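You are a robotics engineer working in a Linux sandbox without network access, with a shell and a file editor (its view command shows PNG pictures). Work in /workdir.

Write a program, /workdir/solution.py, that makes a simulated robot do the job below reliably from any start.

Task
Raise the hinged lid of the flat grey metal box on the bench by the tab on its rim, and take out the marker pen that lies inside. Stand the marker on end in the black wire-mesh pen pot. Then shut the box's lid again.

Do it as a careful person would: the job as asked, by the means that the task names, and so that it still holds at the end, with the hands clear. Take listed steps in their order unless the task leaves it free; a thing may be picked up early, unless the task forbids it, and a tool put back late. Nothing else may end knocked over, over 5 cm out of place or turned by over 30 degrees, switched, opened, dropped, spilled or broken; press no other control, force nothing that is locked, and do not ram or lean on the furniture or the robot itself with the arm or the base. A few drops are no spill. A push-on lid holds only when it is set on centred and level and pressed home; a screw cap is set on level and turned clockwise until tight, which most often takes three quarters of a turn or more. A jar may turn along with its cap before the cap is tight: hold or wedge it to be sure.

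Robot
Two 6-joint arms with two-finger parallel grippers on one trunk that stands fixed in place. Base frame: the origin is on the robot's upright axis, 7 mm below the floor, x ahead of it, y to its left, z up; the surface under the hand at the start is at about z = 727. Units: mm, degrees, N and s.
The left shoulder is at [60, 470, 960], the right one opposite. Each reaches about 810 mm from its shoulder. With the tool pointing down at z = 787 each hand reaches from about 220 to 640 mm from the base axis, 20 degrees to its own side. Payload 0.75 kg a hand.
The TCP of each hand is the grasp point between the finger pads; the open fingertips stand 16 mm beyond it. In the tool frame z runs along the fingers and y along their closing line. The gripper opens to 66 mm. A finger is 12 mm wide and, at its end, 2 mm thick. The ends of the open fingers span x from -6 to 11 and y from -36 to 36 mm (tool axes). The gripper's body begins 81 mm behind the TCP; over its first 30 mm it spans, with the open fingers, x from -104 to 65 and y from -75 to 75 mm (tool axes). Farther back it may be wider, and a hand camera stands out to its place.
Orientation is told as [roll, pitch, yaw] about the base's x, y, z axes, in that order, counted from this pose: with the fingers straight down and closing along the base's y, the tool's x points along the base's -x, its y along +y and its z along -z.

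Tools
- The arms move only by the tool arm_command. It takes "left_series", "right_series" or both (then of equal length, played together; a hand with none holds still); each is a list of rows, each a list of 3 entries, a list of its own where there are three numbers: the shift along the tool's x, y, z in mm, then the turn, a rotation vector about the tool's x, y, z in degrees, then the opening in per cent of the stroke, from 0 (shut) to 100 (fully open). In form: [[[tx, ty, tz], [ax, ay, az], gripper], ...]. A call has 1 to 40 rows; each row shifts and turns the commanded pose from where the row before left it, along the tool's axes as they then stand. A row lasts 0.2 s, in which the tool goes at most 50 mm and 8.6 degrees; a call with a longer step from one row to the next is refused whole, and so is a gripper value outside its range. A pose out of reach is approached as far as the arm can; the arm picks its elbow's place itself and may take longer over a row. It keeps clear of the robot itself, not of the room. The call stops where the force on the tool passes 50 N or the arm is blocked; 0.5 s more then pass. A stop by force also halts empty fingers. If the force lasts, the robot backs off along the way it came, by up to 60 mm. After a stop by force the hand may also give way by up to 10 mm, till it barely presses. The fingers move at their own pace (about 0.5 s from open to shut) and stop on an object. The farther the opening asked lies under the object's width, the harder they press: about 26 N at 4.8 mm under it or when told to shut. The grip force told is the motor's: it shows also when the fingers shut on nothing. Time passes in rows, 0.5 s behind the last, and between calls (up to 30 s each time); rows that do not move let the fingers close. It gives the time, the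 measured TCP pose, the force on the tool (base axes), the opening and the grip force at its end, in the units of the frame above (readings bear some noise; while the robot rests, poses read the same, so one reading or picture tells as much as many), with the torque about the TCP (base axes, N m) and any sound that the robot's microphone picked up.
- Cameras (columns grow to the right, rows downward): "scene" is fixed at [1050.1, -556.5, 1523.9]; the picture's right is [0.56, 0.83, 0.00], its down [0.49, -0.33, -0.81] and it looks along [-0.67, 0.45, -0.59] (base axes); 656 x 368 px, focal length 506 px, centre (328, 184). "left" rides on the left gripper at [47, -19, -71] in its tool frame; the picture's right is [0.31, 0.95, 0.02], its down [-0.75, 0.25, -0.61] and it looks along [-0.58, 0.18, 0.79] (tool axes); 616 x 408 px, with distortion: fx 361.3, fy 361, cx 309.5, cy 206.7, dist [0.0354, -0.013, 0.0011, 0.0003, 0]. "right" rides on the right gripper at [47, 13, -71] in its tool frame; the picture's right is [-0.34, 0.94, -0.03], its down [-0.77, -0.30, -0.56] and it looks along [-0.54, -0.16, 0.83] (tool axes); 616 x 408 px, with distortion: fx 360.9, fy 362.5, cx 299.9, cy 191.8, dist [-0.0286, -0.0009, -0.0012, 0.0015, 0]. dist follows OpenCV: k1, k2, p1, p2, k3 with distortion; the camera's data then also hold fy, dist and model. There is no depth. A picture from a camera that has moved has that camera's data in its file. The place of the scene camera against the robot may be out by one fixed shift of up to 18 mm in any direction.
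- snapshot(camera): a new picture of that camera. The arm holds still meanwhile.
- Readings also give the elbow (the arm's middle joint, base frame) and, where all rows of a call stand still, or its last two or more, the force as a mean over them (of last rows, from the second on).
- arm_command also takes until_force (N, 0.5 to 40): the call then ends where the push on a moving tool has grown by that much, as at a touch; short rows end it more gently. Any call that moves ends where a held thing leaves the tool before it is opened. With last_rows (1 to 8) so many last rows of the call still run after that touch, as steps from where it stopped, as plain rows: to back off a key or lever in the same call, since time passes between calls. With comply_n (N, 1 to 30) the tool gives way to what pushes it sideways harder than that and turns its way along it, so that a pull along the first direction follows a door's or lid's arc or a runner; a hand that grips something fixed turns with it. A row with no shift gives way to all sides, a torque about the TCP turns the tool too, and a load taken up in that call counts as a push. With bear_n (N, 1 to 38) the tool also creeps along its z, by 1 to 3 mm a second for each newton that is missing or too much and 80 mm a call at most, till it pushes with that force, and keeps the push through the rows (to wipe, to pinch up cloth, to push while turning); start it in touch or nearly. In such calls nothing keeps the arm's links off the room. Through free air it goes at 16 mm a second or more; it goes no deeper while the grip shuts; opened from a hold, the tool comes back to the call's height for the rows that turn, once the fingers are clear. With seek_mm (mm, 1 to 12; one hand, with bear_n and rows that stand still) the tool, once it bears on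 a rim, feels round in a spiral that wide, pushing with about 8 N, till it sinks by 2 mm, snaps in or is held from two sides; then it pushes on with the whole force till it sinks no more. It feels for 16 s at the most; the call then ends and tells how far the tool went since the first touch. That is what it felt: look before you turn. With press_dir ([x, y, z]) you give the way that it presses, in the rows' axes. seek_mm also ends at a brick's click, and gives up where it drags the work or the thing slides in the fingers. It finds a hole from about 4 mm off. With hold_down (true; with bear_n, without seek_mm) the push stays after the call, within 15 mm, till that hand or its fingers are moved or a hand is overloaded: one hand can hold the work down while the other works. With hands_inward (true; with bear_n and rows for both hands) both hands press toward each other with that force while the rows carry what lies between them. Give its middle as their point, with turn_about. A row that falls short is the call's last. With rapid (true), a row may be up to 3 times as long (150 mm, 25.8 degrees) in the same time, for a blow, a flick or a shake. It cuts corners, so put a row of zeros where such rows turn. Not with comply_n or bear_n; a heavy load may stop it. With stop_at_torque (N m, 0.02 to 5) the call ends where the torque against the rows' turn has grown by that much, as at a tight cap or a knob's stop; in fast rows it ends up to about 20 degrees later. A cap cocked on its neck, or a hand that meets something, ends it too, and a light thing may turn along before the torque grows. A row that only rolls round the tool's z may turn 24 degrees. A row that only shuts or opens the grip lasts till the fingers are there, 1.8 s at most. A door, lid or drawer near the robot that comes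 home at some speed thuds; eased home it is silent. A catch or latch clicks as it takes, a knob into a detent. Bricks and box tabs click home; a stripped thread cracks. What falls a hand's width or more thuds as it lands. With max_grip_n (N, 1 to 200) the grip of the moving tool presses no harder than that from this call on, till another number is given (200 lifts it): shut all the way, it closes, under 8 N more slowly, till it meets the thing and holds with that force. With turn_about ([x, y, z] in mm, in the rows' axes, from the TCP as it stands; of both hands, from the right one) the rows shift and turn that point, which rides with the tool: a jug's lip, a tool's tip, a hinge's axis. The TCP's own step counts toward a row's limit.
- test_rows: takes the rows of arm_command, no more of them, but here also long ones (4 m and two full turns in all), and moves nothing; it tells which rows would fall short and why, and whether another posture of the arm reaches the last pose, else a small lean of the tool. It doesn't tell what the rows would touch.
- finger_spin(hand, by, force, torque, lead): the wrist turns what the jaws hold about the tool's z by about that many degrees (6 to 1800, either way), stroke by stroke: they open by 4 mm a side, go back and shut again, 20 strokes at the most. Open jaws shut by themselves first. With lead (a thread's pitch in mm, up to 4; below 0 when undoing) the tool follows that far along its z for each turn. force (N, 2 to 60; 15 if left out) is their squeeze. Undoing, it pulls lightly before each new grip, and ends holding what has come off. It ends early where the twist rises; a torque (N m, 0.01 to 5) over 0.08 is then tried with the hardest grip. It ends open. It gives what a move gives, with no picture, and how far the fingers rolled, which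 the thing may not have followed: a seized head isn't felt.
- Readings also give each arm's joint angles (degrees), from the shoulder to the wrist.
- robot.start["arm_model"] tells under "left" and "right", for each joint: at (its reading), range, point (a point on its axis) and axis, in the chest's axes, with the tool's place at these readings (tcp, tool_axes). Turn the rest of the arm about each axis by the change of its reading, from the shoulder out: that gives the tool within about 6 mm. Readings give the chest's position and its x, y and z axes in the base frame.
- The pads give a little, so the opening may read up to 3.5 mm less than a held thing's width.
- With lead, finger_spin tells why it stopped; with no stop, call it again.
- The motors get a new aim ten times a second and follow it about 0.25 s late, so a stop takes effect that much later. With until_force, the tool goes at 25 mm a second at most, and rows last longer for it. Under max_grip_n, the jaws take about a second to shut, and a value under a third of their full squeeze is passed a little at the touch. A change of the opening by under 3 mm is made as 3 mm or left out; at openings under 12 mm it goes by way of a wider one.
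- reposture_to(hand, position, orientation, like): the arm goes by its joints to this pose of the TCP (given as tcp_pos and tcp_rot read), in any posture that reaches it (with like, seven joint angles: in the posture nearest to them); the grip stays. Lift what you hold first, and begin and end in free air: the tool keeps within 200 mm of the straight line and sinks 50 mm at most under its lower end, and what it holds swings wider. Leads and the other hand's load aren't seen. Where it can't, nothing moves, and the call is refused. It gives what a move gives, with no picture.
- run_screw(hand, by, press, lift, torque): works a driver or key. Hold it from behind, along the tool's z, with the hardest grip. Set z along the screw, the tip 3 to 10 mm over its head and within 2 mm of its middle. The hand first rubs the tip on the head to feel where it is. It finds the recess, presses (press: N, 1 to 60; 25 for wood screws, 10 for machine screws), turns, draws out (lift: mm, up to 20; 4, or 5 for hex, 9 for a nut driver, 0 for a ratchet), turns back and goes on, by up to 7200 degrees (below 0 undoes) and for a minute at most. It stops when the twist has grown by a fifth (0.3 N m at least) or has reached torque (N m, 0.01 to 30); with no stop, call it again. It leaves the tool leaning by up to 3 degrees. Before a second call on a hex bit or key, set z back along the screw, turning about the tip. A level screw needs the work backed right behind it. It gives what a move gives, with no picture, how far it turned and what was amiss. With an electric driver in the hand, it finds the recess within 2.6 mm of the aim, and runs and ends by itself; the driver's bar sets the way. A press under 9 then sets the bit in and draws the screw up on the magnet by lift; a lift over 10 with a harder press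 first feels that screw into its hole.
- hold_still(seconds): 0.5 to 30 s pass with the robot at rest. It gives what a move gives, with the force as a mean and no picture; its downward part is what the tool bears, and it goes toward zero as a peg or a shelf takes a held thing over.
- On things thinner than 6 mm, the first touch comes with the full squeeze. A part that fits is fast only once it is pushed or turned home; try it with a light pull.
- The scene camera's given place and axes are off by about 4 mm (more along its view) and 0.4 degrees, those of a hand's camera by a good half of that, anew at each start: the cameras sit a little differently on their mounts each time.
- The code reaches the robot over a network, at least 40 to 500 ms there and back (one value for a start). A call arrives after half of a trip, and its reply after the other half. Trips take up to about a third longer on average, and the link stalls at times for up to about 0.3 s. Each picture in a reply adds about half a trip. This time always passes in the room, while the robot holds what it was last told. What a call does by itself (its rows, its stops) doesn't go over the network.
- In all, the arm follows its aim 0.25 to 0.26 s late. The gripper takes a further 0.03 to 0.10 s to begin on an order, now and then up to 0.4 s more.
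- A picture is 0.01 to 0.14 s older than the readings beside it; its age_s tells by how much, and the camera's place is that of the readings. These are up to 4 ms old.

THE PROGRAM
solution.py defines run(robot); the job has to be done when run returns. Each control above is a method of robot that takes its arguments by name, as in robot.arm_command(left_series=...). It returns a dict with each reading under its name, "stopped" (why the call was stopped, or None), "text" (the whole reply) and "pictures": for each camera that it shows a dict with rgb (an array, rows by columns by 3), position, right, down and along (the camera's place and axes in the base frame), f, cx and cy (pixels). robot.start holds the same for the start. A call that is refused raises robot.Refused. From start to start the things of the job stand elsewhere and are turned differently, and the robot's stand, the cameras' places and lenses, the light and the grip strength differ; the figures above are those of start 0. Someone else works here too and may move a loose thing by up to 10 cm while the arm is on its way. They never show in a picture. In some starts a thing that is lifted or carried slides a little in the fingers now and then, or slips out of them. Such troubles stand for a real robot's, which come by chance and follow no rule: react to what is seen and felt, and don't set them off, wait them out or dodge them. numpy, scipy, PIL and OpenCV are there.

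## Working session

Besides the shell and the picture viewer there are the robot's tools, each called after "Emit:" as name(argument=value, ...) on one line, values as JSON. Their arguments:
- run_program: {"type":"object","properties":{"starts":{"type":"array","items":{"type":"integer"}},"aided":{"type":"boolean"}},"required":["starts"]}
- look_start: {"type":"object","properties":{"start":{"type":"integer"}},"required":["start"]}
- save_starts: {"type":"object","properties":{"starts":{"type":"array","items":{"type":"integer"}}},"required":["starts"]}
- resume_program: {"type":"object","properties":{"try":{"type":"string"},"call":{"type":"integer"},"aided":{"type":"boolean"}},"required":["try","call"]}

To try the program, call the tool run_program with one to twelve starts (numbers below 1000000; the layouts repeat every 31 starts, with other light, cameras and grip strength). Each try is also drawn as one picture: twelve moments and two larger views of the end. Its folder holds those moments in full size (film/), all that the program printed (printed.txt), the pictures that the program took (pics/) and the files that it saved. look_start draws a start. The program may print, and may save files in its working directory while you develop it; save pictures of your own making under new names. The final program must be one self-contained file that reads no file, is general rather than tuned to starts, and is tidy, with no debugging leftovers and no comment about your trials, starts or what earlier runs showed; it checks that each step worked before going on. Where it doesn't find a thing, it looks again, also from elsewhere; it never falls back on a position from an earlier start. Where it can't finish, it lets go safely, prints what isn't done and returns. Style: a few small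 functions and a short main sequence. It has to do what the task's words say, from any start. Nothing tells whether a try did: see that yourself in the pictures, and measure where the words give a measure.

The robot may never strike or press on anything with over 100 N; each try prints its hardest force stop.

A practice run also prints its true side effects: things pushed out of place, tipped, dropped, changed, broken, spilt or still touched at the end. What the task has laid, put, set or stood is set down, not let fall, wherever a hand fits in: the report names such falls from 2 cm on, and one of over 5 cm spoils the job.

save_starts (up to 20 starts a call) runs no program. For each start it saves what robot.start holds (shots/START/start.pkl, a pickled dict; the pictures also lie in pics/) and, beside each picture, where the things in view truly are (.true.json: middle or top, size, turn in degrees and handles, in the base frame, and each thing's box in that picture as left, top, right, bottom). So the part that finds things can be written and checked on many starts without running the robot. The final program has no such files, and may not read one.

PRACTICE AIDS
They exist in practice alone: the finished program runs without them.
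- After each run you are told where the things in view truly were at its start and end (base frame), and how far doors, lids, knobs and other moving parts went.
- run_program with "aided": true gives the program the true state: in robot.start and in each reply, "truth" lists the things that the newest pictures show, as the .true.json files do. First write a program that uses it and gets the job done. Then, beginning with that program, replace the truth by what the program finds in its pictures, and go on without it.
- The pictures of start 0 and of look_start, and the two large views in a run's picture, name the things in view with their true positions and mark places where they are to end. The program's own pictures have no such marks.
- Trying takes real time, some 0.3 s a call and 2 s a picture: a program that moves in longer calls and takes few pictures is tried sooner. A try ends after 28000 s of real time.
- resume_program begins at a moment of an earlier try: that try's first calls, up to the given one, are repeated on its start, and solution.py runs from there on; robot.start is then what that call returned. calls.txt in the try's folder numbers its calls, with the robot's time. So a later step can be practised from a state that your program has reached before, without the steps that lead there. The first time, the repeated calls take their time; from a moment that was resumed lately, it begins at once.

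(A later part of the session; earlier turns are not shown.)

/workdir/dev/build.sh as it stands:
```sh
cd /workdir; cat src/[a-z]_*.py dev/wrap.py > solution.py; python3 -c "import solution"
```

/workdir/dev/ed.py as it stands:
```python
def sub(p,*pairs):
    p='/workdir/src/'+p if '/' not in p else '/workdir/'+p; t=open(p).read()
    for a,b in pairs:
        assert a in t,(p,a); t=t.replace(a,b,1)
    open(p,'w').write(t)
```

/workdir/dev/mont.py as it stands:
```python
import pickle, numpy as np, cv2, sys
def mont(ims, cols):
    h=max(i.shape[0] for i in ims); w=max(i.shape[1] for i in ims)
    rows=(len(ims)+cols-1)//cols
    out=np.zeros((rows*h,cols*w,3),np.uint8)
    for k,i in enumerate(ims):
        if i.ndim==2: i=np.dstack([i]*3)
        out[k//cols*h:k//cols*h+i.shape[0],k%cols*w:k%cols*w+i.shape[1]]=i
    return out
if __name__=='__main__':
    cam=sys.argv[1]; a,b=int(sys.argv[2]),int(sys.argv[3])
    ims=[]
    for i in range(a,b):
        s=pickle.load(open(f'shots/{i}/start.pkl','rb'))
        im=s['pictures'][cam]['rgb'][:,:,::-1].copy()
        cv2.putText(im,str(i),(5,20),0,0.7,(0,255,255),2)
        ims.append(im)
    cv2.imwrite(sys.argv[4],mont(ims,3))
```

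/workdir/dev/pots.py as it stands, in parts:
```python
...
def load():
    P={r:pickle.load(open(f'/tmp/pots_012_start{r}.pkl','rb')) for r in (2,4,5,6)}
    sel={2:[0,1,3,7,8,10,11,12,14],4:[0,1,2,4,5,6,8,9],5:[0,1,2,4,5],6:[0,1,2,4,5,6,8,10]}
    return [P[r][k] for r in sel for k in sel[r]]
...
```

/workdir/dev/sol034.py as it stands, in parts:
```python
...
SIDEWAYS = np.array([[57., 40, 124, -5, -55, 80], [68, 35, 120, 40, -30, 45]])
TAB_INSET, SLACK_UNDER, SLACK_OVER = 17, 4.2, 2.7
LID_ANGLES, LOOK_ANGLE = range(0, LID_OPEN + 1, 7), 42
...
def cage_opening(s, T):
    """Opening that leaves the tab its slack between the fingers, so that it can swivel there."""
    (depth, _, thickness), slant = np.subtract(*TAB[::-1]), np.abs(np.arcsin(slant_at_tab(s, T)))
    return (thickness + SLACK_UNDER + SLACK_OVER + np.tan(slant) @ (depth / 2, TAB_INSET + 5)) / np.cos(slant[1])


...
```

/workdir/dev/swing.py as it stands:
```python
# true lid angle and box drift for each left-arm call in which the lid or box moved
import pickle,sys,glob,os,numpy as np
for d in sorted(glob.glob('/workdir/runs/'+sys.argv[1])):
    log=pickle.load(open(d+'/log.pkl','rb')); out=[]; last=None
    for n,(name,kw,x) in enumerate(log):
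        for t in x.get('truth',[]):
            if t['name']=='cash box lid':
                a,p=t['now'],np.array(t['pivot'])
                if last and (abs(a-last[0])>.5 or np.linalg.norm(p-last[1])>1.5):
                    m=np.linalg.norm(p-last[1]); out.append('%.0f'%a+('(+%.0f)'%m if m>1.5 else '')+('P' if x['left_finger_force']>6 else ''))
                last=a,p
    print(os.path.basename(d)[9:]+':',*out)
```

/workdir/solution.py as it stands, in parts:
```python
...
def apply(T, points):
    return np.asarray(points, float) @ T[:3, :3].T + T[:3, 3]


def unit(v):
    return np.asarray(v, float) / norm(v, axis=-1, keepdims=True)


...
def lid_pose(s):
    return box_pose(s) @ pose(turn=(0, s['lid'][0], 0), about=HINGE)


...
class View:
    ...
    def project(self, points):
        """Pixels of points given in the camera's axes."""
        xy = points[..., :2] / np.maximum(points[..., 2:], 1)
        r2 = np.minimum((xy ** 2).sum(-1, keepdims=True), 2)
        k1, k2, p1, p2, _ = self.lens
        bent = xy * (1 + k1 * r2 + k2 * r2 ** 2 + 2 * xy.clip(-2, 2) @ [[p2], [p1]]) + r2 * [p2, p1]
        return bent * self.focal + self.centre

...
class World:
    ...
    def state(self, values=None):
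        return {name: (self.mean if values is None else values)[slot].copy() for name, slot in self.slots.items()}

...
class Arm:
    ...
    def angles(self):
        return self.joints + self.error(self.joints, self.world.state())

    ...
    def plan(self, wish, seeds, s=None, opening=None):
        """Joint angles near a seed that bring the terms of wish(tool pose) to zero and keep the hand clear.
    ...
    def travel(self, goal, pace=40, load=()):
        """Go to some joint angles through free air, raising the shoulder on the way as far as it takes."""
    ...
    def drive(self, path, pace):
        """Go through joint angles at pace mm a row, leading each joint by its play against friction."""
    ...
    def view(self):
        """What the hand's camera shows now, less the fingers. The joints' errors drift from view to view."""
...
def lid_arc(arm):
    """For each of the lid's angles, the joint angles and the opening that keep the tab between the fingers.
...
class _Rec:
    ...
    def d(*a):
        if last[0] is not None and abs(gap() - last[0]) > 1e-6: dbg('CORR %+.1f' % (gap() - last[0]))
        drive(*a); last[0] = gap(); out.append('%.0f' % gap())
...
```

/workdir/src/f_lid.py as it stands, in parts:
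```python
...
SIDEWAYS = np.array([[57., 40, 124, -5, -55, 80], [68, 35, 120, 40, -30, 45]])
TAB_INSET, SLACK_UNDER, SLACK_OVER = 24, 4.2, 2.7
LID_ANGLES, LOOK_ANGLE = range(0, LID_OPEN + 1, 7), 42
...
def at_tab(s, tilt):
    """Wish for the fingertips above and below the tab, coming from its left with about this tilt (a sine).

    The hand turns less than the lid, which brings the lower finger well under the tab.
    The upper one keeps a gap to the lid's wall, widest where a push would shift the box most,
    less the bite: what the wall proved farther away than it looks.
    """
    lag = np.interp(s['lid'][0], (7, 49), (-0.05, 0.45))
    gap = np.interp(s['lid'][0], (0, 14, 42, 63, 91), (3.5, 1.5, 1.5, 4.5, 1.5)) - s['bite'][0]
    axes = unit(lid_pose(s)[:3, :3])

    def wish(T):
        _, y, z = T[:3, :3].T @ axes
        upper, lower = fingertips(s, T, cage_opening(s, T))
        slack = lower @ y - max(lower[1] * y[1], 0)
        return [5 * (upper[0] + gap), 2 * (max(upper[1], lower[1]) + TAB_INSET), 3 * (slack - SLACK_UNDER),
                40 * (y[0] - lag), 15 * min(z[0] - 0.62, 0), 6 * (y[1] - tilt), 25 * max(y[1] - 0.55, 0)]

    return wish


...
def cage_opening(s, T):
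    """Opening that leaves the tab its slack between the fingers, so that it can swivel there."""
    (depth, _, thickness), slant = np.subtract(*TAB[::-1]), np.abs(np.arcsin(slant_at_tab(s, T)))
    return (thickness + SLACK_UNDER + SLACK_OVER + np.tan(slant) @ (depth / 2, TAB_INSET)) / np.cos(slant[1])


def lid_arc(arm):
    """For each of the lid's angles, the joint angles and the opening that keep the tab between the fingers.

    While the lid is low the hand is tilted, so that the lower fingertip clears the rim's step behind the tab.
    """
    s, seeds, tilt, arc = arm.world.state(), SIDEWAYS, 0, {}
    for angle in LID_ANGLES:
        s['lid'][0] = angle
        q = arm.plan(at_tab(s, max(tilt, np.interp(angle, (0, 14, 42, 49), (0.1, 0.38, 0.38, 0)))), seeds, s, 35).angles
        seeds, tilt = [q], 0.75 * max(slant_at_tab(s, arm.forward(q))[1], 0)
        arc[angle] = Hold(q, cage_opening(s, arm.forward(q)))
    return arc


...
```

Emit:
run_program(starts=[148,150,145,140,28,154], aided=true)

```text
start 148: the program ran to its end; ended at 163 s after 68 calls; force stops 0; side effects: none; picture: runs/037_start148/film.png
truly, at the start (base frame, mm): cash box lid middle [431.0, 131.0, 802.0], turned to -0.0 degrees (shut 0.0, open 105.0); pen pot top [363.0, -229.0, 731.0], turned 18.0 degrees; pen pot middle [363.0, -229.0, 776.0], turned 18.0 degrees; orange clasp middle [468.0, -290.0, 770.0], turned to -0.0 degrees (shut 0.0, open 80.0); orange carrying handle middle [534.0, -289.0, 797.0], turned to -0.0 degrees (shut 0.0, open 95.0); craft case lid middle [523.0, -289.0, 786.0], turned to -0.0 degrees (shut 0.0, open 112.0); cash box middle [435.0, 130.0, 753.0], turned -102.0 degrees; craft case middle [521.0, -289.0, 753.0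], turned -90.0 degrees; card trimming middle [616.0, -212.0, 729.0], turned 71.0 degrees; beige film offcut middle [607.0, -238.0, 727.0], its own corners [[597.0, -225.0, 727.0], [603.0, -254.0, 727.0], [616.0, -251.0, 727.0], [610.0, -222.0, 727.0]], 100% lying open; card trimming middle [633.0, -199.0, 729.0], turned 36.0 degrees
truly, at the end (base frame, mm): cash box lid middle [458.0, 119.0, 802.0], turned to -0.0 degrees (shut 0.0, open 105.0); pen pot top [363.0, -229.0, 731.0], turned 18.0 degrees; orange clasp middle [468.0, -290.0, 770.0], turned to -0.0 degrees (shut 0.0, open 80.0); orange carrying handle middle [534.0, -289.0, 797.0], turned to -0.0 degrees (shut 0.0, open 95.0); pen pot middle [363.0, -229.0, 776.0], turned 18.0 degrees; craft case lid middle [523.0, -289.0, 786.0], turned to -0.0 degrees (shut 0.0, open 112.0)
truly, parts that move: cash box lid turns from 0 (shut) to 105 (open) degrees: -0 at the start, -0 to 105 on the way, -0 at the end; orange clasp turns from 0 (shut) to 80 (open) degrees: -0 at the start, -0 to -0 on the way, -0 at the end; orange carrying handle turns from 0 (shut) to 95 (open) degrees: -0 at the start, -0 to -0 on the way, -0 at the end; craft case lid turns from 0 (shut) to 112 (open) degrees: -0 at the start, -0 to -0 on the way, -0 at the end

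start 150: the program ran to its end; ended at 164 s after 64 calls; force stops 0; side effects: none; picture: runs/037_start150/film.png
truly, at the start (base frame, mm): cash box lid middle [411.0, -30.0, 788.0], turned to -0.0 degrees (shut 0.0, open 105.0); pen pot top [303.0, -194.0, 720.0], turned 100.0 degrees; pen pot middle [303.0, -194.0, 765.0], turned 100.0 degrees; cash box middle [414.0, -31.0, 742.0], turned -101.0 degrees; orange clasp middle [360.0, -466.0, 759.0], turned to -0.0 degrees (shut 0.0, open 80.0)
truly, at the end (base frame, mm): cash box lid middle [431.0, -36.0, 788.0], turned to -0.0 degrees (shut 0.0, open 105.0); pen pot top [303.0, -194.0, 720.0], turned 100.0 degrees; orange carrying handle middle [422.0, -490.0, 786.0], turned to -0.0 degrees (shut 0.0, open 95.0); craft case lid middle [412.0, -486.0, 775.0], turned to -0.0 degrees (shut 0.0, open 112.0); orange clasp middle [360.0, -466.0, 759.0], turned to -0.0 degrees (shut 0.0, open 80.0); craft case middle [410.0, -485.0, 742.0], turned -112.0 degrees; pen pot middle [303.0, -194.0, 765.0], turned 100.0 degrees
truly, parts that move: cash box lid turns from 0 (shut) to 105 (open) degrees: -0 at the start, -0 to 105 on the way, -0 at the end; orange clasp turns from 0 (shut) to 80 (open) degrees: -0 at the start, -0 to -0 on the way, -0 at the end; orange carrying handle turns from 0 (shut) to 95 (open) degrees: -0 at the start, -0 to -0 on the way, -0 at the end; craft case lid turns from 0 (shut) to 112 (open) degrees: -0 at the start, -0 to -0 on the way, -0 at the end

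start 145: the program ran to its end; ended at 154 s after 64 calls; force stops 0; side effects: none; picture: runs/037_start145/film.png
truly, at the start (base frame, mm): cash box lid middle [431.0, 55.0, 798.0], turned to -0.0 degrees (shut 0.0, open 105.0); pen pot top [269.0, -237.0, 724.0], turned 55.0 degrees; pen pot middle [269.0, -237.0, 769.0], turned 55.0 degrees; cash box middle [435.0, 55.0, 748.0], turned -85.0 degrees; orange carrying handle middle [468.0, -340.0, 790.0], turned to -0.0 degrees (shut 0.0, open 95.0); craft case lid middle [458.0, -343.0, 779.0], turned to -0.0 degrees (shut 0.0, open 112.0); orange clasp middle [406.0, -362.0, 763.0], turned to -0.0 degrees (shut 0.0, open 80.0); craft case middle [456.0, -344.0, 746.0], turned -70.0 degrees; card trimming middle [570.0, -282.0, 722.0], turned 66.0 degrees; beige film offcut middle [558.0, -307.0, 720.0], its own corners [[550.0, -293.0, 720.0], [554.0, -323.0, 720.0], [567.0, -321.0, 720.0], [563.0, -292.0, 720.0]], 100% lying open; card trimming middle [588.0, -271.0, 722.0], turned 31.0 degrees; card trimming middle [584.0, -308.0, 722.0], turned -18.0 degrees; pink film offcut middle [562.0, -339.0, 720.0], its own corners [[555.0, -331.0, 720.0], [557.0, -348.0, 720.0], [568.0, -346.0, 720.0], [566.0, -330.0, 720.0]], 100% lying open; card trimming middle [597.0, -294.0, 722.0], turned -51.0 degrees; green film offcut middle [598.0, -302.0, 721.0], its own corners [[581.0, -283.0, 721.0], [590.0, -325.0, 720.0], [616.0, -321.0, 723.0], [607.0, -277.0, 720.0]], 100% lying open; card trimming middle [588.0, -319.0, 723.0], turned -53.0 degrees
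truly, at the end (base frame, mm): cash box lid middle [445.0, 60.0, 798.0], turned to -0.0 degrees (shut 0.0, open 105.0); pen pot top [269.0, -237.0, 724.0], turned 55.0 degrees; orange carrying handle middle [468.0, -340.0, 790.0], turned to -0.0 degrees (shut 0.0, open 95.0); craft case lid middle [458.0, -343.0, 779.0], turned to -0.0 degrees (shut 0.0, open 112.0); orange clasp middle [406.0, -362.0, 763.0], turned to -0.0 degrees (shut 0.0, open 80.0); pen pot middle [269.0, -237.0, 769.0], turned 55.0 degrees; craft case middle [456.0, -344.0, 746.0], turned -70.0 degrees
truly, parts that move: cash box lid turns from 0 (shut) to 105 (open) degrees: -0 at the start, -0 to 105 on the way, -0 at the end; orange carrying handle turns from 0 (shut) to 95 (open) degrees: -0 at the start, -0 to -0 on the way, -0 at the end; craft case lid turns from 0 (shut) to 112 (open) degrees: -0 at the start, -0 to -0 on the way, -0 at the end; orange clasp turns from 0 (shut) to 80 (open) degrees: -0 at the start, -0 to -0 on the way, -0 at the end

start 140: the program ran to its end; ended at 182 s after 65 calls; force stops 0; side effects: none; picture: runs/037_start140/film.png
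truly, at the start (base frame, mm): cash box lid middle [423.0, -5.0, 788.0], turned to -0.0 degrees (shut 0.0, open 105.0); pen pot top [275.0, -313.0, 718.0], turned -147.0 degrees; pen pot middle [275.0, -313.0, 763.0], turned -147.0 degrees; cash box middle [427.0, -6.0, 740.0], turned -103.0 degrees; orange carrying handle middle [451.0, -426.0, 785.0], turned to -0.0 degrees (shut 0.0, open 95.0); craft case lid middle [441.0, -430.0, 773.0], turned to -0.0 degrees (shut 0.0, open 112.0); orange clasp middle [388.0, -446.0, 758.0], turned to -0.0 degrees (shut 0.0, open 80.0); craft case middle [440.0, -430.0, 740.0], turned -73.0 degrees
truly, at the end (base frame, mm): cash box lid middle [442.0, -14.0, 788.0], turned to -0.0 degrees (shut 0.0, open 105.0); pen pot top [275.0, -313.0, 718.0], turned -147.0 degrees; orange carrying handle middle [451.0, -426.0, 785.0], turned to -0.0 degrees (shut 0.0, open 95.0); craft case lid middle [441.0, -430.0, 773.0], turned to -0.0 degrees (shut 0.0, open 112.0); orange clasp middle [388.0, -446.0, 758.0], turned to -0.0 degrees (shut 0.0, open 80.0); pen pot middle [275.0, -313.0, 763.0], turned -147.0 degrees; craft case middle [440.0, -430.0, 740.0], turned -73.0 degrees
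truly, parts that move: cash box lid turns from 0 (shut) to 105 (open) degrees: -0 at the start, -0 to 105 on the way, -0 at the end; orange carrying handle turns from 0 (shut) to 95 (open) degrees: -0 at the start, -0 to -0 on the way, -0 at the end; craft case lid turns from 0 (shut) to 112 (open) degrees: -0 at the start, -0 to -0 on the way, -0 at the end; orange clasp turns from 0 (shut) to 80 (open) degrees: -0 at the start, -0 to -0 on the way, -0 at the end

start 28: the program ran to its end; ended at 150 s after 64 calls; force stops 0; side effects: none; picture: runs/037_start28/film.png
truly, at the start (base frame, mm): cash box lid middle [426.0, -3.0, 798.0], turned to -0.0 degrees (shut 0.0, open 105.0); pen pot top [333.0, -282.0, 732.0], turned -26.0 degrees; pen pot middle [333.0, -282.0, 777.0], turned -26.0 degrees; orange carrying handle middle [476.0, -423.0, 799.0], turned to -0.0 degrees (shut 0.0, open 95.0); craft case lid middle [467.0, -428.0, 788.0], turned to -0.0 degrees (shut 0.0, open 112.0); cash box middle [429.0, -2.0, 753.0], turned -74.0 degrees; orange clasp middle [418.0, -455.0, 772.0], turned to -0.0 degrees (shut 0.0, open 80.0); craft case middle [465.0, -429.0, 754.0], turned -61.0 degrees; card trimming middle [582.0, -357.0, 730.0], turned 64.0 degrees; card trimming middle [601.0, -347.0, 731.0], turned 28.0 degrees; beige film offcut middle [570.0, -382.0, 729.0], its own corners [[562.0, -367.0, 729.0], [565.0, -397.0, 729.0], [578.0, -396.0, 729.0], [575.0, -366.0, 729.0]], 100% lying open; card trimming middle [596.0, -383.0, 730.0], turned -22.0 degrees; card trimming middle [609.0, -370.0, 731.0], turned -54.0 degrees; pink film offcut middle [572.0, -413.0, 729.0], its own corners [[566.0, -406.0, 729.0], [567.0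, -422.0, 729.0], [578.0, -421.0, 729.0], [577.0, -405.0, 729.0]], 100% lying open; green film offcut middle [610.0, -378.0, 729.0], its own corners [[593.0, -358.0, 730.0], [601.0, -400.0, 729.0], [626.0, -397.0, 731.0], [620.0, -354.0, 729.0]], 100% lying open; card trimming middle [600.0, -397.0, 731.0], turned -20.0 degrees
truly, at the end (base frame, mm): cash box lid middle [446.0, 4.0, 798.0], turned to -0.0 degrees (shut 0.0, open 105.0); pen pot top [333.0, -282.0, 732.0], turned -26.0 degrees; orange carrying handle middle [476.0, -423.0, 799.0], turned to -0.0 degrees (shut 0.0, open 95.0); craft case lid middle [467.0, -428.0, 788.0], turned to -0.0 degrees (shut 0.0, open 112.0); orange clasp middle [418.0, -455.0, 772.0], turned to -0.0 degrees (shut 0.0, open 80.0); pen pot middle [333.0, -282.0, 777.0], turned -26.0 degrees; craft case middle [465.0, -429.0, 754.0], turned -61.0 degrees
truly, parts that move: cash box lid turns from 0 (shut) to 105 (open) degrees: -0 at the start, -0 to 105 on the way, -0 at the end; orange carrying handle turns from 0 (shut) to 95 (open) degrees: -0 at the start, -0 to -0 on the way, -0 at the end; craft case lid turns from 0 (shut) to 112 (open) degrees: -0 at the start, -0 to -0 on the way, -0 at the end; orange clasp turns from 0 (shut) to 80 (open) degrees: -0 at the start, -0 to -0 on the way, -0 at the end

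start 154: the program ran to its end; ended at 150 s after 64 calls; force stops 0; side effects: none; picture: runs/037_start154/film.png
truly, at the start (base frame, mm): cash box lid middle [428.0, 30.0, 809.0], turned to -0.0 degrees (shut 0.0, open 105.0); cash box middle [432.0, 29.0, 758.0], turned -110.0 degrees; pen pot middle [422.0, -258.0, 778.0], turned 156.0 degrees; orange clasp middle [417.0, -410.0, 772.0], turned to -0.0 degrees (shut 0.0, open 80.0); orange carrying handle middle [477.0, -437.0, 799.0], turned to -0.0 degrees (shut 0.0, open 95.0); craft case lid middle [467.0, -433.0, 788.0], turned to -0.0 degrees (shut 0.0, open 112.0)
truly, at the end (base frame, mm): cash box lid middle [436.0, 20.0, 809.0], turned to -0.0 degrees (shut 0.0, open 105.0); orange carrying handle middle [477.0, -437.0, 799.0], turned to -0.0 degrees (shut 0.0, open 95.0); craft case lid middle [467.0, -433.0, 788.0], turned to -0.0 degrees (shut 0.0, open 112.0); orange clasp middle [417.0, -410.0, 772.0], turned to -0.0 degrees (shut 0.0, open 80.0); pen pot middle [422.0, -258.0, 778.0], turned 156.0 degrees
truly, parts that move: cash box lid turns from 0 (shut) to 105 (open) degrees: -0 at the start, -0 to 105 on the way, -0 at the end; orange clasp turns from 0 (shut) to 80 (open) degrees: -0 at the start, -0 to -0 on the way, -0 at the end; orange carrying handle turns from 0 (shut) to 95 (open) degrees: -0 at the start, -0 to -0 on the way, -0 at the end; craft case lid turns from 0 (shut) to 112 (open) degrees: -0 at the start, -0 to -0 on the way, -0 at the end
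```

```bash
cd /workdir && python3 dev/swing.py '037*'; sh dev/brief.sh '037*' | sed 's/ [MP]\[[^ ]*//g; s/ B([^ ]*//g' | cut -c1-300
```

```text
140: 4 11(+4) 17 24 30(+2) 36(+3) 42(+4) 45(+5) 53 61 70 77 84 92 101 103 105 104 105 100 93 85 78 70 61 54 47 40 29 24 17 10 3 -0
145: 5 11 17(+4) 24 29(+5) 35(+4) 41(+4) 47 55 62 64(+16) 72 79 86 94(+2) 105(+24) 104(+3) 105(+2) 100 93 85 78 69 63 55 48 38(+5) 30 24 17 10 3 -0
148: 5 11(+2) 18(+2) 24 30 36(+3) 40(+5) 46(+2) 53 60(+3) 68 76 83 90 97 100 105 103 105 100 92 84 77 68 61 54 43(+9) 36 26 19 12 5 -0
150: 5 11(+2) 18(+2) 25 31 36(+4) 42(+5) 44(+9) 53 59 66 75 82 89 100 102 105 104 105 101(+4) 94 85 79 70 62 55 48 39(+3) 30 24 16 9 3 -0
154: 6 11 18 24(+2) 31 37 43 50 57 65 74 80 88 97 105 104(+2) 105 99 93 85 78 69 62 54 47 36(+7) 28 22 15 9 2 -0(+2)
28: 2(+3) 10(+4) 16(+3) 24(+2) 29(+4) 36(+3) 39(+9) 46 54 62 70 76 85 93 100 102 105(+6) 103 105(+2) 99 92 84 76 68 60 53 45 37 29 22 16 9 2 -0
== 037_start140
B(-0,509,-25) b83 p77 b78 b91 b85 b76 b71 c+5.5 r2-18 b71 b72 b59 b77 cbite+4.6 b67 c-2.4 r0-6 b77
== 037_start145
B(-0,525,64) b95 p73 b79 b78 b73 b79 b62 c+6.8 r2-16 b72 b70 b73 b78 cbite+4.4 b58 c-0.8 r0-5 b74
== 037_start148
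B(-0,519,112) b70 p69 b77 b84 b77 b83 b65 c+4.2 r1-20 <31 left left: row 1 (row 1: the arm can't take that pose from this posture; sh> b66 b71 b63 b73 cbite+3.1 b71 c+3.1 <61 left thud> r-3-4 b79
== 037_start150
B(-0,495,-47) b67 p80 b73 b89 b80 b79 b71 c+4.2 r-1-15 b65 b70 b61 b75 cbite+4.2 b77 c-1.8 r1-6 b74
== 037_start154
B(-0,520,-3) b72 p77 b80 b84 b73 b76 b67 c+2.8 r1-6 b71 b79 b75 b76 cbite+2.8 b69 c-0.7 r0-6 b79
== 037_start28
B(-0,507,21) b91 p77 b82 b69 b75 b76 b66 c+6.3 r1-7 b74 b61 b64 b72 cbite+1.3 b59 c+2.4 <58 left thud> r0-6 b66
```

```bash
cd /workdir/dev && cat > mid.py <<'E'
import pickle,cv2,sys,numpy as np
from mont import mont
ims=[]
for r in sys.argv[1:]:
    log=pickle.load(open('/workdir/runs/%s_start%s/log.pkl'%tuple(r.split(':')),'rb'))
    n=[n for n,(k,_,x) in enumerate(log) for t in x.get('truth',[]) if t['name']=='cash box lid' and 20<t['now']<60 and k=='snapshot'][0]
    im=np.ascontiguousarray((255*(log[n][2]['pictures']['left']['rgb'][90:330,215:395,::-1]/255)**.6).astype(np.uint8)); im=cv2.resize(im,None,fx=1.7,fy=1.7,interpolation=cv2.INTER_CUBIC); cv2.putText(im,r,(5,395),0,1,(0,255,255),2); ims.append(im)
cv2.imwrite('/workdir/view/a.png',mont(ims,6))
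E
python3 mid.py 037:28 037:140 037:145 037:148 037:150 037:154; grep -v "^CORR\|T marker" ../runs/037_start145/dbg.txt | sed -n 26,38p | cut -c1-120
```

```text
20 49.9 left 4 p [398.0, 62.7, 917.0] q [53, 18, 120, 21, -24, 74] F [-4, -1, -11] w 28.5 0.4
21 51.5 left 4 p [414.3, 65.2, 929.3] q [51, 17, 116, 24, -16, 78] F [-5, -2, -10] w 25.7 0.5
22 53.0 left 4 p [434.1, 68.4, 942.2] q [48, 16, 112, 26, -7, 82] F [-4, -2, -8] w 22.6 0.1
23 54.5 left 4 p [456.9, 71.1, 954.0] q [45, 17, 106, 29, 2, 83] F [-16, 8, 4] w 22.6 0.0
24 56.0 left 4 p [480.2, 75.6, 954.8] q [41, 20, 99, 35, 12, 81] F [-14, 8, 4] w 19.5 0.1
25 57.5 left 4 p [504.7, 77.0, 962.3] q [38, 23, 91, 35, 21, 86] F [-15, 9, 6] w 19.2 0.0
26 59.0 left 4 p [528.5, 79.3, 966.0] q [34, 27, 83, 39, 31, 87] F [-13, 4, 10] w 19.2 0.1
27 61.6 left 9 p [552.5, 81.2, 966.7] q [30, 32, 73, 43, 40, 89] F [-16, 6, 10] w 18.9 0.1
28 66.9 left 23 p [575.0, 85.4, 959.9] q [28, 39, 63, 43, 49, 93] F [-15, 4, 9] w 17.1 2.4
SWING 3 5 2 3 2 2 6 5 6 9 3 8 12 16 15
29 68.4 left 3 p [580.3, 94.2, 950.0] q [27, 40, 63, 43, 50, 93] F [-13, 8, 5] w 28.5 1.3
30 71.4 left 11 p [566.6, 138.6, 1002.5] q [23, 31, 68, 42, 55, 93] F [22, -11, 1] w 27.9 0.0
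31 77.1 left 25 p [352.7, 164.2, 1036.1] q [40, 6, 89, 15, 77, 7] F [16, -12, 4] w 66.0 0.1
```

View /workdir/view/a.png

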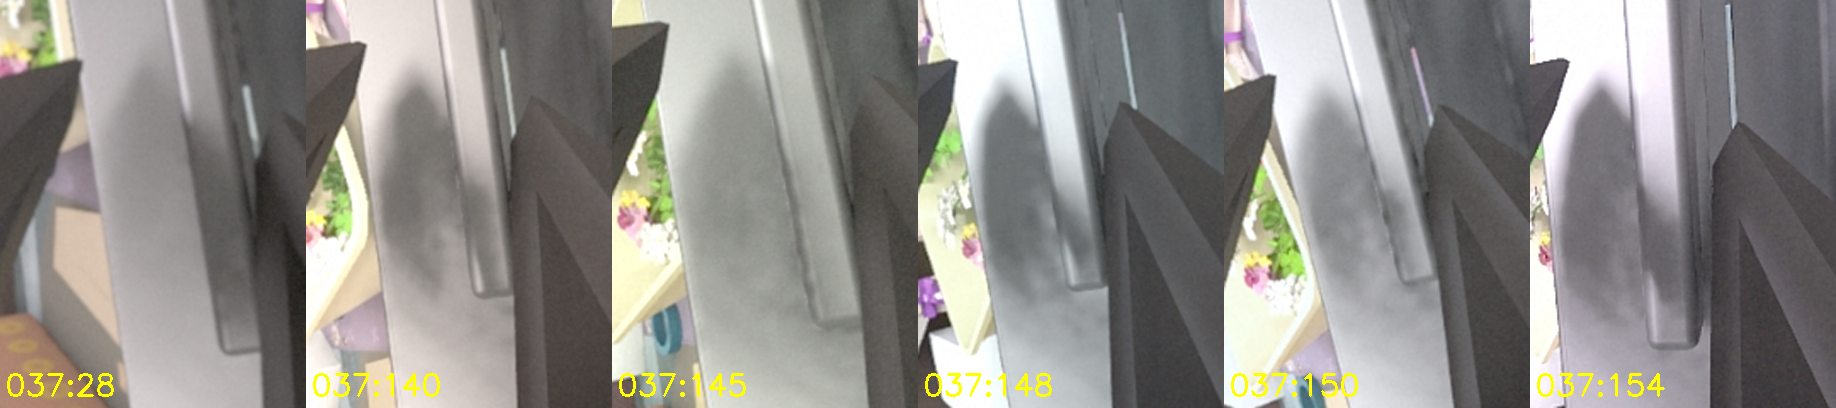

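```bash
cd /workdir/dev && python3 - <<'E'
from ed import sub
sub('f_lid.py',("SLACK_OVER = 24, 4.2, 2.7","SLACK_OVER = 17, 4.2, 2.7"),("(depth / 2, TAB_INSET)","(depth / 2, TAB_INSET + 5)"),
("(0, 14, 42, 49), (0.1, 0.38, 0.38, 0)","(0, 14, 28, 35), (0.1, 0.55, 0.55, 0)"),
("(0, 14, 42, 63, 91), (3.5, 1.5, 1.5, 4.5, 1.5)","(7, 21, 28, 42, 63, 91), (3.5, 1.5, 1.5, 4, 4.5, 1.5)"))
E
sh build.sh; cat >> ../solution.py <<'E'
def move_marker(arm, helper): pass
E
```

```text
(no output)
```

Emit:
run_program(starts=[148,150,145,140,28], aided=true)

```text
start 148: the program ran to its end; ended at 164 s after 66 calls; force stops 0; side effects: none; picture: runs/038_start148/film.png
truly, at the start (base frame, mm): cash box lid middle [431.0, 131.0, 802.0], turned to -0.0 degrees (shut 0.0, open 105.0); pen pot top [363.0, -229.0, 731.0], turned 18.0 degrees; pen pot middle [363.0, -229.0, 776.0], turned 18.0 degrees; orange clasp middle [468.0, -290.0, 770.0], turned to -0.0 degrees (shut 0.0, open 80.0); orange carrying handle middle [534.0, -289.0, 797.0], turned to -0.0 degrees (shut 0.0, open 95.0); craft case lid middle [523.0, -289.0, 786.0], turned to -0.0 degrees (shut 0.0, open 112.0); cash box middle [435.0, 130.0, 753.0], turned -102.0 degrees; craft case middle [521.0, -289.0, 753.0], turned -90.0 degrees; card trimming middle [616.0, -212.0, 729.0], turned 71.0 degrees; beige film offcut middle [607.0, -238.0, 727.0], its own corners [[597.0, -225.0, 727.0], [603.0, -254.0, 727.0], [616.0, -251.0, 727.0], [610.0, -222.0, 727.0]], 100% lying open; card trimming middle [633.0, -199.0, 729.0], turned 36.0 degrees
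truly, at the end (base frame, mm): cash box lid middle [461.0, 122.0, 802.0], turned to -0.0 degrees (shut 0.0, open 105.0); pen pot top [363.0, -229.0, 731.0], turned 18.0 degrees; orange clasp middle [468.0, -290.0, 770.0], turned to -0.0 degrees (shut 0.0, open 80.0); orange carrying handle middle [534.0, -289.0, 797.0], turned to -0.0 degrees (shut 0.0, open 95.0); pen pot middle [363.0, -229.0, 776.0], turned 18.0 degrees; craft case lid middle [523.0, -289.0, 786.0], turned to -0.0 degrees (shut 0.0, open 112.0)
truly, parts that move: cash box lid turns from 0 (shut) to 105 (open) degrees: -0 at the start, -0 to 105 on the way, -0 at the end; orange clasp turns from 0 (shut) to 80 (open) degrees: -0 at the start, -0 to -0 on the way, -0 at the end; orange carrying handle turns from 0 (shut) to 95 (open) degrees: -0 at the start, -0 to -0 on the way, -0 at the end; craft case lid turns from 0 (shut) to 112 (open) degrees: -0 at the start, -0 to -0 on the way, -0 at the end

start 150: the program ran to its end; ended at 168 s after 64 calls; force stops 0; side effects: none; picture: runs/038_start150/film.png
truly, at the start (base frame, mm): cash box lid middle [411.0, -30.0, 788.0], turned to -0.0 degrees (shut 0.0, open 105.0); pen pot top [303.0, -194.0, 720.0], turned 100.0 degrees; pen pot middle [303.0, -194.0, 765.0], turned 100.0 degrees; cash box middle [414.0, -31.0, 742.0], turned -101.0 degrees; orange clasp middle [360.0, -466.0, 759.0], turned to -0.0 degrees (shut 0.0, open 80.0)
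truly, at the end (base frame, mm): cash box lid middle [427.0, -39.0, 788.0], turned to -0.0 degrees (shut 0.0, open 105.0); pen pot top [303.0, -194.0, 720.0], turned 100.0 degrees; orange carrying handle middle [422.0, -490.0, 786.0], turned to -0.0 degrees (shut 0.0, open 95.0); craft case lid middle [412.0, -486.0, 775.0], turned to -0.0 degrees (shut 0.0, open 112.0); craft case middle [410.0, -485.0, 742.0], turned -112.0 degrees; pen pot middle [303.0, -194.0, 765.0], turned 100.0 degrees
truly, parts that move: cash box lid turns from 0 (shut) to 105 (open) degrees: -0 at the start, -0 to 105 on the way, -0 at the end; orange clasp turns from 0 (shut) to 80 (open) degrees: -0 at the start, -0 to -0 on the way, -0 at the end; orange carrying handle turns from 0 (shut) to 95 (open) degrees: -0 at the start, -0 to -0 on the way, -0 at the end; craft case lid turns from 0 (shut) to 112 (open) degrees: -0 at the start, -0 to -0 on the way, -0 at the end

start 145: the program ran to its end; ended at 161 s after 65 calls; force stops 0; side effects: none; picture: runs/038_start145/film.png
truly, at the start (base frame, mm): cash box lid middle [431.0, 55.0, 798.0], turned to -0.0 degrees (shut 0.0, open 105.0); pen pot top [269.0, -237.0, 724.0], turned 55.0 degrees; pen pot middle [269.0, -237.0, 769.0], turned 55.0 degrees; cash box middle [435.0, 55.0, 748.0], turned -85.0 degrees; orange carrying handle middle [468.0, -340.0, 790.0], turned to -0.0 degrees (shut 0.0, open 95.0); craft case lid middle [458.0, -343.0, 779.0], turned to -0.0 degrees (shut 0.0, open 112.0); orange clasp middle [406.0, -362.0, 763.0], turned to -0.0 degrees (shut 0.0, open 80.0); craft case middle [456.0, -344.0, 746.0], turned -70.0 degrees; card trimming middle [570.0, -282.0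, 722.0], turned 66.0 degrees; beige film offcut middle [558.0, -307.0, 720.0], its own corners [[550.0, -293.0, 720.0], [554.0, -323.0, 720.0], [567.0, -321.0, 720.0], [563.0, -292.0, 720.0]], 100% lying open; card trimming middle [588.0, -271.0, 722.0], turned 31.0 degrees; card trimming middle [584.0, -308.0, 722.0], turned -18.0 degrees; pink film offcut middle [562.0, -339.0, 720.0], its own corners [[555.0, -331.0, 720.0], [557.0, -348.0, 720.0], [568.0, -346.0, 720.0], [566.0, -330.0, 720.0]], 100% lying open; card trimming middle [597.0, -294.0, 722.0], turned -51.0 degrees; green film offcut middle [598.0, -302.0, 721.0], its own corners [[581.0, -283.0, 721.0], [590.0, -325.0, 720.0], [616.0, -321.0, 723.0], [607.0, -277.0, 720.0]], 100% lying open; card trimming middle [588.0, -319.0, 723.0], turned -53.0 degrees
truly, at the end (base frame, mm): cash box lid middle [435.0, 47.0, 798.0], turned to -0.0 degrees (shut 0.0, open 105.0); pen pot top [269.0, -237.0, 724.0], turned 55.0 degrees; orange carrying handle middle [468.0, -340.0, 790.0], turned to -0.0 degrees (shut 0.0, open 95.0); craft case lid middle [458.0, -343.0, 779.0], turned to -0.0 degrees (shut 0.0, open 112.0); orange clasp middle [406.0, -362.0, 763.0], turned to -0.0 degrees (shut 0.0, open 80.0); pen pot middle [269.0, -237.0, 769.0], turned 55.0 degrees; craft case middle [456.0, -344.0, 746.0], turned -70.0 degrees
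truly, parts that move: cash box lid turns from 0 (shut) to 105 (open) degrees: -0 at the start, -0 to 105 on the way, -0 at the end; orange carrying handle turns from 0 (shut) to 95 (open) degrees: -0 at the start, -0 to -0 on the way, -0 at the end; craft case lid turns from 0 (shut) to 112 (open) degrees: -0 at the start, -0 to -0 on the way, -0 at the end; orange clasp turns from 0 (shut) to 80 (open) degrees: -0 at the start, -0 to -0 on the way, -0 at the end

start 140: the program ran to its end; ended at 184 s after 65 calls; force stops 0; side effects: none; picture: runs/038_start140/film.png
truly, at the start (base frame, mm): cash box lid middle [423.0, -5.0, 788.0], turned to -0.0 degrees (shut 0.0, open 105.0); pen pot top [275.0, -313.0, 718.0], turned -147.0 degrees; pen pot middle [275.0, -313.0, 763.0], turned -147.0 degrees; cash box middle [427.0, -6.0, 740.0], turned -103.0 degrees; orange carrying handle middle [451.0, -426.0, 785.0], turned to -0.0 degrees (shut 0.0, open 95.0); craft case lid middle [441.0, -430.0, 773.0], turned to -0.0 degrees (shut 0.0, open 112.0); orange clasp middle [388.0, -446.0, 758.0], turned to -0.0 degrees (shut 0.0, open 80.0); craft case middle [440.0, -430.0, 740.0], turned -73.0 degrees
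truly, at the end (base frame, mm): cash box lid middle [431.0, -13.0, 788.0], turned to -0.0 degrees (shut 0.0, open 105.0); pen pot top [275.0, -313.0, 718.0], turned -147.0 degrees; orange carrying handle middle [451.0, -426.0, 785.0], turned to -0.0 degrees (shut 0.0, open 95.0); craft case lid middle [441.0, -430.0, 773.0], turned to -0.0 degrees (shut 0.0, open 112.0); orange clasp middle [388.0, -446.0, 758.0], turned to -0.0 degrees (shut 0.0, open 80.0); pen pot middle [275.0, -313.0, 763.0], turned -147.0 degrees; craft case middle [440.0, -430.0, 740.0], turned -73.0 degrees
truly, parts that move: cash box lid turns from 0 (shut) to 105 (open) degrees: -0 at the start, -0 to 105 on the way, -0 at the end; orange carrying handle turns from 0 (shut) to 95 (open) degrees: -0 at the start, -0 to -0 on the way, -0 at the end; craft case lid turns from 0 (shut) to 112 (open) degrees: -0 at the start, -0 to -0 on the way, -0 at the end; orange clasp turns from 0 (shut) to 80 (open) degrees: -0 at the start, -0 to -0 on the way, -0 at the end

start 28: the program ran to its end; ended at 153 s after 64 calls; force stops 0; side effects: none; picture: runs/038_start28/film.png
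truly, at the start (base frame, mm): cash box lid middle [426.0, -3.0, 798.0], turned to -0.0 degrees (shut 0.0, open 105.0); pen pot top [333.0, -282.0, 732.0], turned -26.0 degrees; pen pot middle [333.0, -282.0, 777.0], turned -26.0 degrees; orange carrying handle middle [476.0, -423.0, 799.0], turned to -0.0 degrees (shut 0.0, open 95.0); craft case lid middle [467.0, -428.0, 788.0], turned to -0.0 degrees (shut 0.0, open 112.0); cash box middle [429.0, -2.0, 753.0], turned -74.0 degrees; orange clasp middle [418.0, -455.0, 772.0], turned to -0.0 degrees (shut 0.0, open 80.0); craft case middle [465.0, -429.0, 754.0], turned -61.0 degrees; card trimming middle [582.0, -357.0, 730.0], turned 64.0 degrees; card trimming middle [601.0, -347.0, 731.0], turned 28.0 degrees; beige film offcut middle [570.0, -382.0, 729.0], its own corners [[562.0, -367.0, 729.0], [565.0, -397.0, 729.0], [578.0, -396.0, 729.0], [575.0, -366.0, 729.0]], 100% lying open; card trimming middle [596.0, -383.0, 730.0], turned -22.0 degrees; card trimming middle [609.0, -370.0, 731.0], turned -54.0 degrees; pink film offcut middle [572.0, -413.0, 729.0], its own corners [[566.0, -406.0, 729.0], [567.0, -422.0, 729.0], [578.0, -421.0, 729.0], [577.0, -405.0, 729.0]], 100% lying open; green film offcut middle [610.0, -378.0, 729.0], its own corners [[593.0, -358.0, 730.0], [601.0, -400.0, 729.0], [626.0, -397.0, 731.0], [620.0, -354.0, 729.0]], 100% lying open; card trimming middle [600.0, -397.0, 731.0], turned -20.0 degrees
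truly, at the end (base frame, mm): cash box lid middle [439.0, -8.0, 798.0], turned to -0.0 degrees (shut 0.0, open 105.0); pen pot top [333.0, -282.0, 732.0], turned -26.0 degrees; orange carrying handle middle [476.0, -423.0, 799.0], turned to -0.0 degrees (shut 0.0, open 95.0); craft case lid middle [467.0, -428.0, 788.0], turned to -0.0 degrees (shut 0.0, open 112.0); orange clasp middle [418.0, -455.0, 772.0], turned to -0.0 degrees (shut 0.0, open 80.0); pen pot middle [333.0, -282.0, 777.0], turned -26.0 degrees; craft case middle [465.0, -429.0, 754.0], turned -61.0 degrees
truly, parts that move: cash box lid turns from 0 (shut) to 105 (open) degrees: -0 at the start, -0 to 105 on the way, -0 at the end; orange carrying handle turns from 0 (shut) to 95 (open) degrees: -0 at the start, -0 to -0 on the way, -0 at the end; craft case lid turns from 0 (shut) to 112 (open) degrees: -0 at the start, -0 to -0 on the way, -0 at the end; orange clasp turns from 0 (shut) to 80 (open) degrees: -0 at the start, -0 to -0 on the way, -0 at the end
```

```bash
cd /workdir && python3 dev/swing.py '038*'; sh dev/brief.sh '038*' | sed 's/ [MP]\[[^ ]*//g; s/ B([^ ]*//g' | cut -c1-300
```

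```text
140: 5 11(+3) 17(+2) 24(+2) 29 37 43 50 57 64 73 80 87 94 104 105 104 105 99 92 84 77 69 62 54 47 40 28(+2) 23 16 10 2 -0
145: 5 11(+4) 18(+3) 23(+3) 29 38 43(+3) 50 56 65 68(+10) 75 83 91 103(+13) 105(+6) 103 105(+4) 100 92 85 79 71 64 56 48 41 32 25 18 11 4 -0
148: 6 12(+4) 17 23(+3) 29 36 41(+3) 47(+2) 55(+2) 60(+5) 67 75 82 89 96 99 105 104(+2) 105 101 92 85 78 70 63 55 43(+10) 37 29 18 12 4 -0
150: 6 11(+3) 17(+5) 23(+2) 29 37 44 48(+5) 56 63 70 78 85 92 103 104 104 105 101 93 85 78 70 62 55 48 39 30 24 16 9 2 -0(+2)
28: 4 11 18(+2) 26 32 40 47(+2) 53 61 69 78 85 92 100 105 105(+6) 100 92 85 78 70 61 54 46 38 31(+6) 24(+3) 17 9 3 -0
== 038_start140
B(-0,509,-25) b83 p77 b78 b91 b84 b78 b77 c+3.2 r4-15 b73 b71 b63 b73 cbite+4.2 b66 c-2.4 r1-6 b78
== 038_start145
B(-0,525,64) b95 p73 b79 b79 b73 b82 b70 c+4.4 r2-12 b70 b72 b74 b79 cbite+4.0 b62 c-3.5 r1-10 b70
== 038_start148
B(-0,519,112) b70 p68 b77 b85 b75 b77 b68 c+5.0 r2-20 <29 left left: row 1 (row 1: the arm can't take that pose from this posture; sh> b65 b72 b62 b73 cbite+3.5 b68 c+1.4 <59 left thud> r-2-4 b79
== 038_start150
B(-0,495,-47) b67 p80 b72 b89 b81 b82 b66 c+4.9 r1-16 b68 b68 b60 b74 cbite+4.0 b56 c-2.2 r1-6 b76
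== 038_start28
B(-0,507,21) b91 p76 b82 b69 b71 b74 b66 c+1.8 r0-8 b68 b63 b63 b71 cbite+1.2 b57 c+3.4 r2-6 b65
```

```bash
cd /workdir/dev && sh build.sh; cat > x_side.py <<'E'
def move_marker(arm, helper): raise SystemError
ARM_BERTH = 50
def swing_lid(arm, angles):
    world, arc, R = arm.world, lid_arc(arm), arm.partner
    for before, angle in zip(angles, angles[1:]):
        arm.opening = max(arc[before].opening, arc[angle].opening)
        arm.drive([arc[angle].angles], 10)
        if angle in (21, 28, 42, 56, 77, 91):
            s = world.state(); s['lid'][0] = angle - 3; L = lid_pose(s); target = apply(L, (-88, 17, 55)); eye = apply(L, (-97, -160, 53))
            def wish(T):
                C = T @ R.mount
                return np.r_[60 * (unit(target - C[:3, 3]) - unit(apply(T, (30, 0, 20)) - C[:3, 3])), (C[:3, 3] - eye) * (1, .1, 1)]
            R.travel(R.plan(wish, [R.HOME, [30, 30, 110, -40, -40, 0], [30, 30, 110, 60, -40, -60]]).angles)
            v = R.view(); w = arm.view(); c = v.project(apply(inv(v.camera(world.state())), target))
            cv2.imwrite('side%03d_%d_%d.png' % (angle, *c), v.rgb[:, :, ::-1]); cv2.imwrite('own%03d.png' % angle, w.rgb[:, :, ::-1])
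    raise SystemExit
E
cat x_side.py >> ../solution.py
```

```text
(no output)
```

Emit:
run_program(starts=[150], aided=true)

```text
start 150: the program ran to its end; ended at 109 s after 45 calls; force stops 0; side effects: cash box lid is still touched; picture: runs/039_start150/film.png
truly, at the start (base frame, mm): cash box lid middle [411.0, -30.0, 788.0], turned to -0.0 degrees (shut 0.0, open 105.0); pen pot top [303.0, -194.0, 720.0], turned 100.0 degrees; pen pot middle [303.0, -194.0, 765.0], turned 100.0 degrees; cash box middle [414.0, -31.0, 742.0], turned -101.0 degrees; orange clasp middle [360.0, -466.0, 759.0], turned to -0.0 degrees (shut 0.0, open 80.0)
truly, at the end (base frame, mm): cash box lid middle [542.0, -67.0, 848.0], turned to 101.9 degrees (shut 0.0, open 105.0); marker pen middle [426.0, -37.0, 729.0], turned -105.0 degrees; pen pot top [303.0, -194.0, 720.0], turned 100.0 degrees; cash box middle [426.0, -37.0, 742.0], turned -105.0 degrees; coral blossom sprig middle [692.0, -112.0, 755.0], turned -22.0 degrees; white blossom sprig middle [727.0, -43.0, 754.0], turned 46.0 degrees; lobed leaf sprig middle [738.0, -131.0, 791.0], turned -24.0 degrees; cream flower tub middle [730.0, -75.0, 761.0], turned -77.0 degrees; pen pot middle [303.0, -194.0, 765.0], turned 100.0 degrees; long foliage bunch middle [735.0, -103.0, 736.0], turned -77.0 degrees; lilac blossom sprig middle [770.0, -59.0, 767.0], turned -67.0 degrees; jasmine sprig middle [770.0, -107.0, 782.0], turned 14.0 degrees; short foliage bunch middle [757.0, -37.0, 732.0], turned -77.0 degrees; piece of cardboard middle [754.0, 113.0, 717.0], turned -96.0 degrees; card trimming middle [546.0, -344.0, 719.0], turned 25.0 degrees; short skewer middle [786.0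, -196.0, 718.0], turned -169.0 degrees
truly, parts that move: cash box lid turns from 0 (shut) to 105 (open) degrees: -0 at the start, -0 to 101.9 on the way, 101.9 at the end; orange clasp turns from 0 (shut) to 80 (open) degrees: -0 at the start, -0 to -0 on the way, -0 at the end; orange carrying handle turns from 0 (shut) to 95 (open) degrees: -0 at the start, -0 to -0 on the way, -0 at the end; craft case lid turns from 0 (shut) to 112 (open) degrees: -0 at the start, -0 to -0 on the way, -0 at the end
```

```bash
cd /workdir && python3 dev/swing.py '039*'; cat > dev/side.py <<'E'
import cv2,glob,sys,numpy as np
from mont import mont
ims=[]
for f in sorted(glob.glob(f'/workdir/runs/{sys.argv[1]}/side*.png')):
    a,x,y=map(int,f.split('side')[-1][:-4].split('_')); im=cv2.getRectSubPix(cv2.imread(f),(130,130),(x,y))
    im=cv2.resize((255*(im/255)**.6).astype(np.uint8),None,fx=4,fy=4,interpolation=cv2.INTER_CUBIC); cv2.putText(im,str(a),(5,30),0,1,(0,255,255),2); ims.append(im)
cv2.imwrite('/workdir/view/a.png',mont(ims,3))
E
python3 dev/side.py 039_start150
```

```text
150: 6 11(+2) 17(+5) 24 28 30(+4) 36(+3) 45 50 56 63 70 77 83 91 102
```

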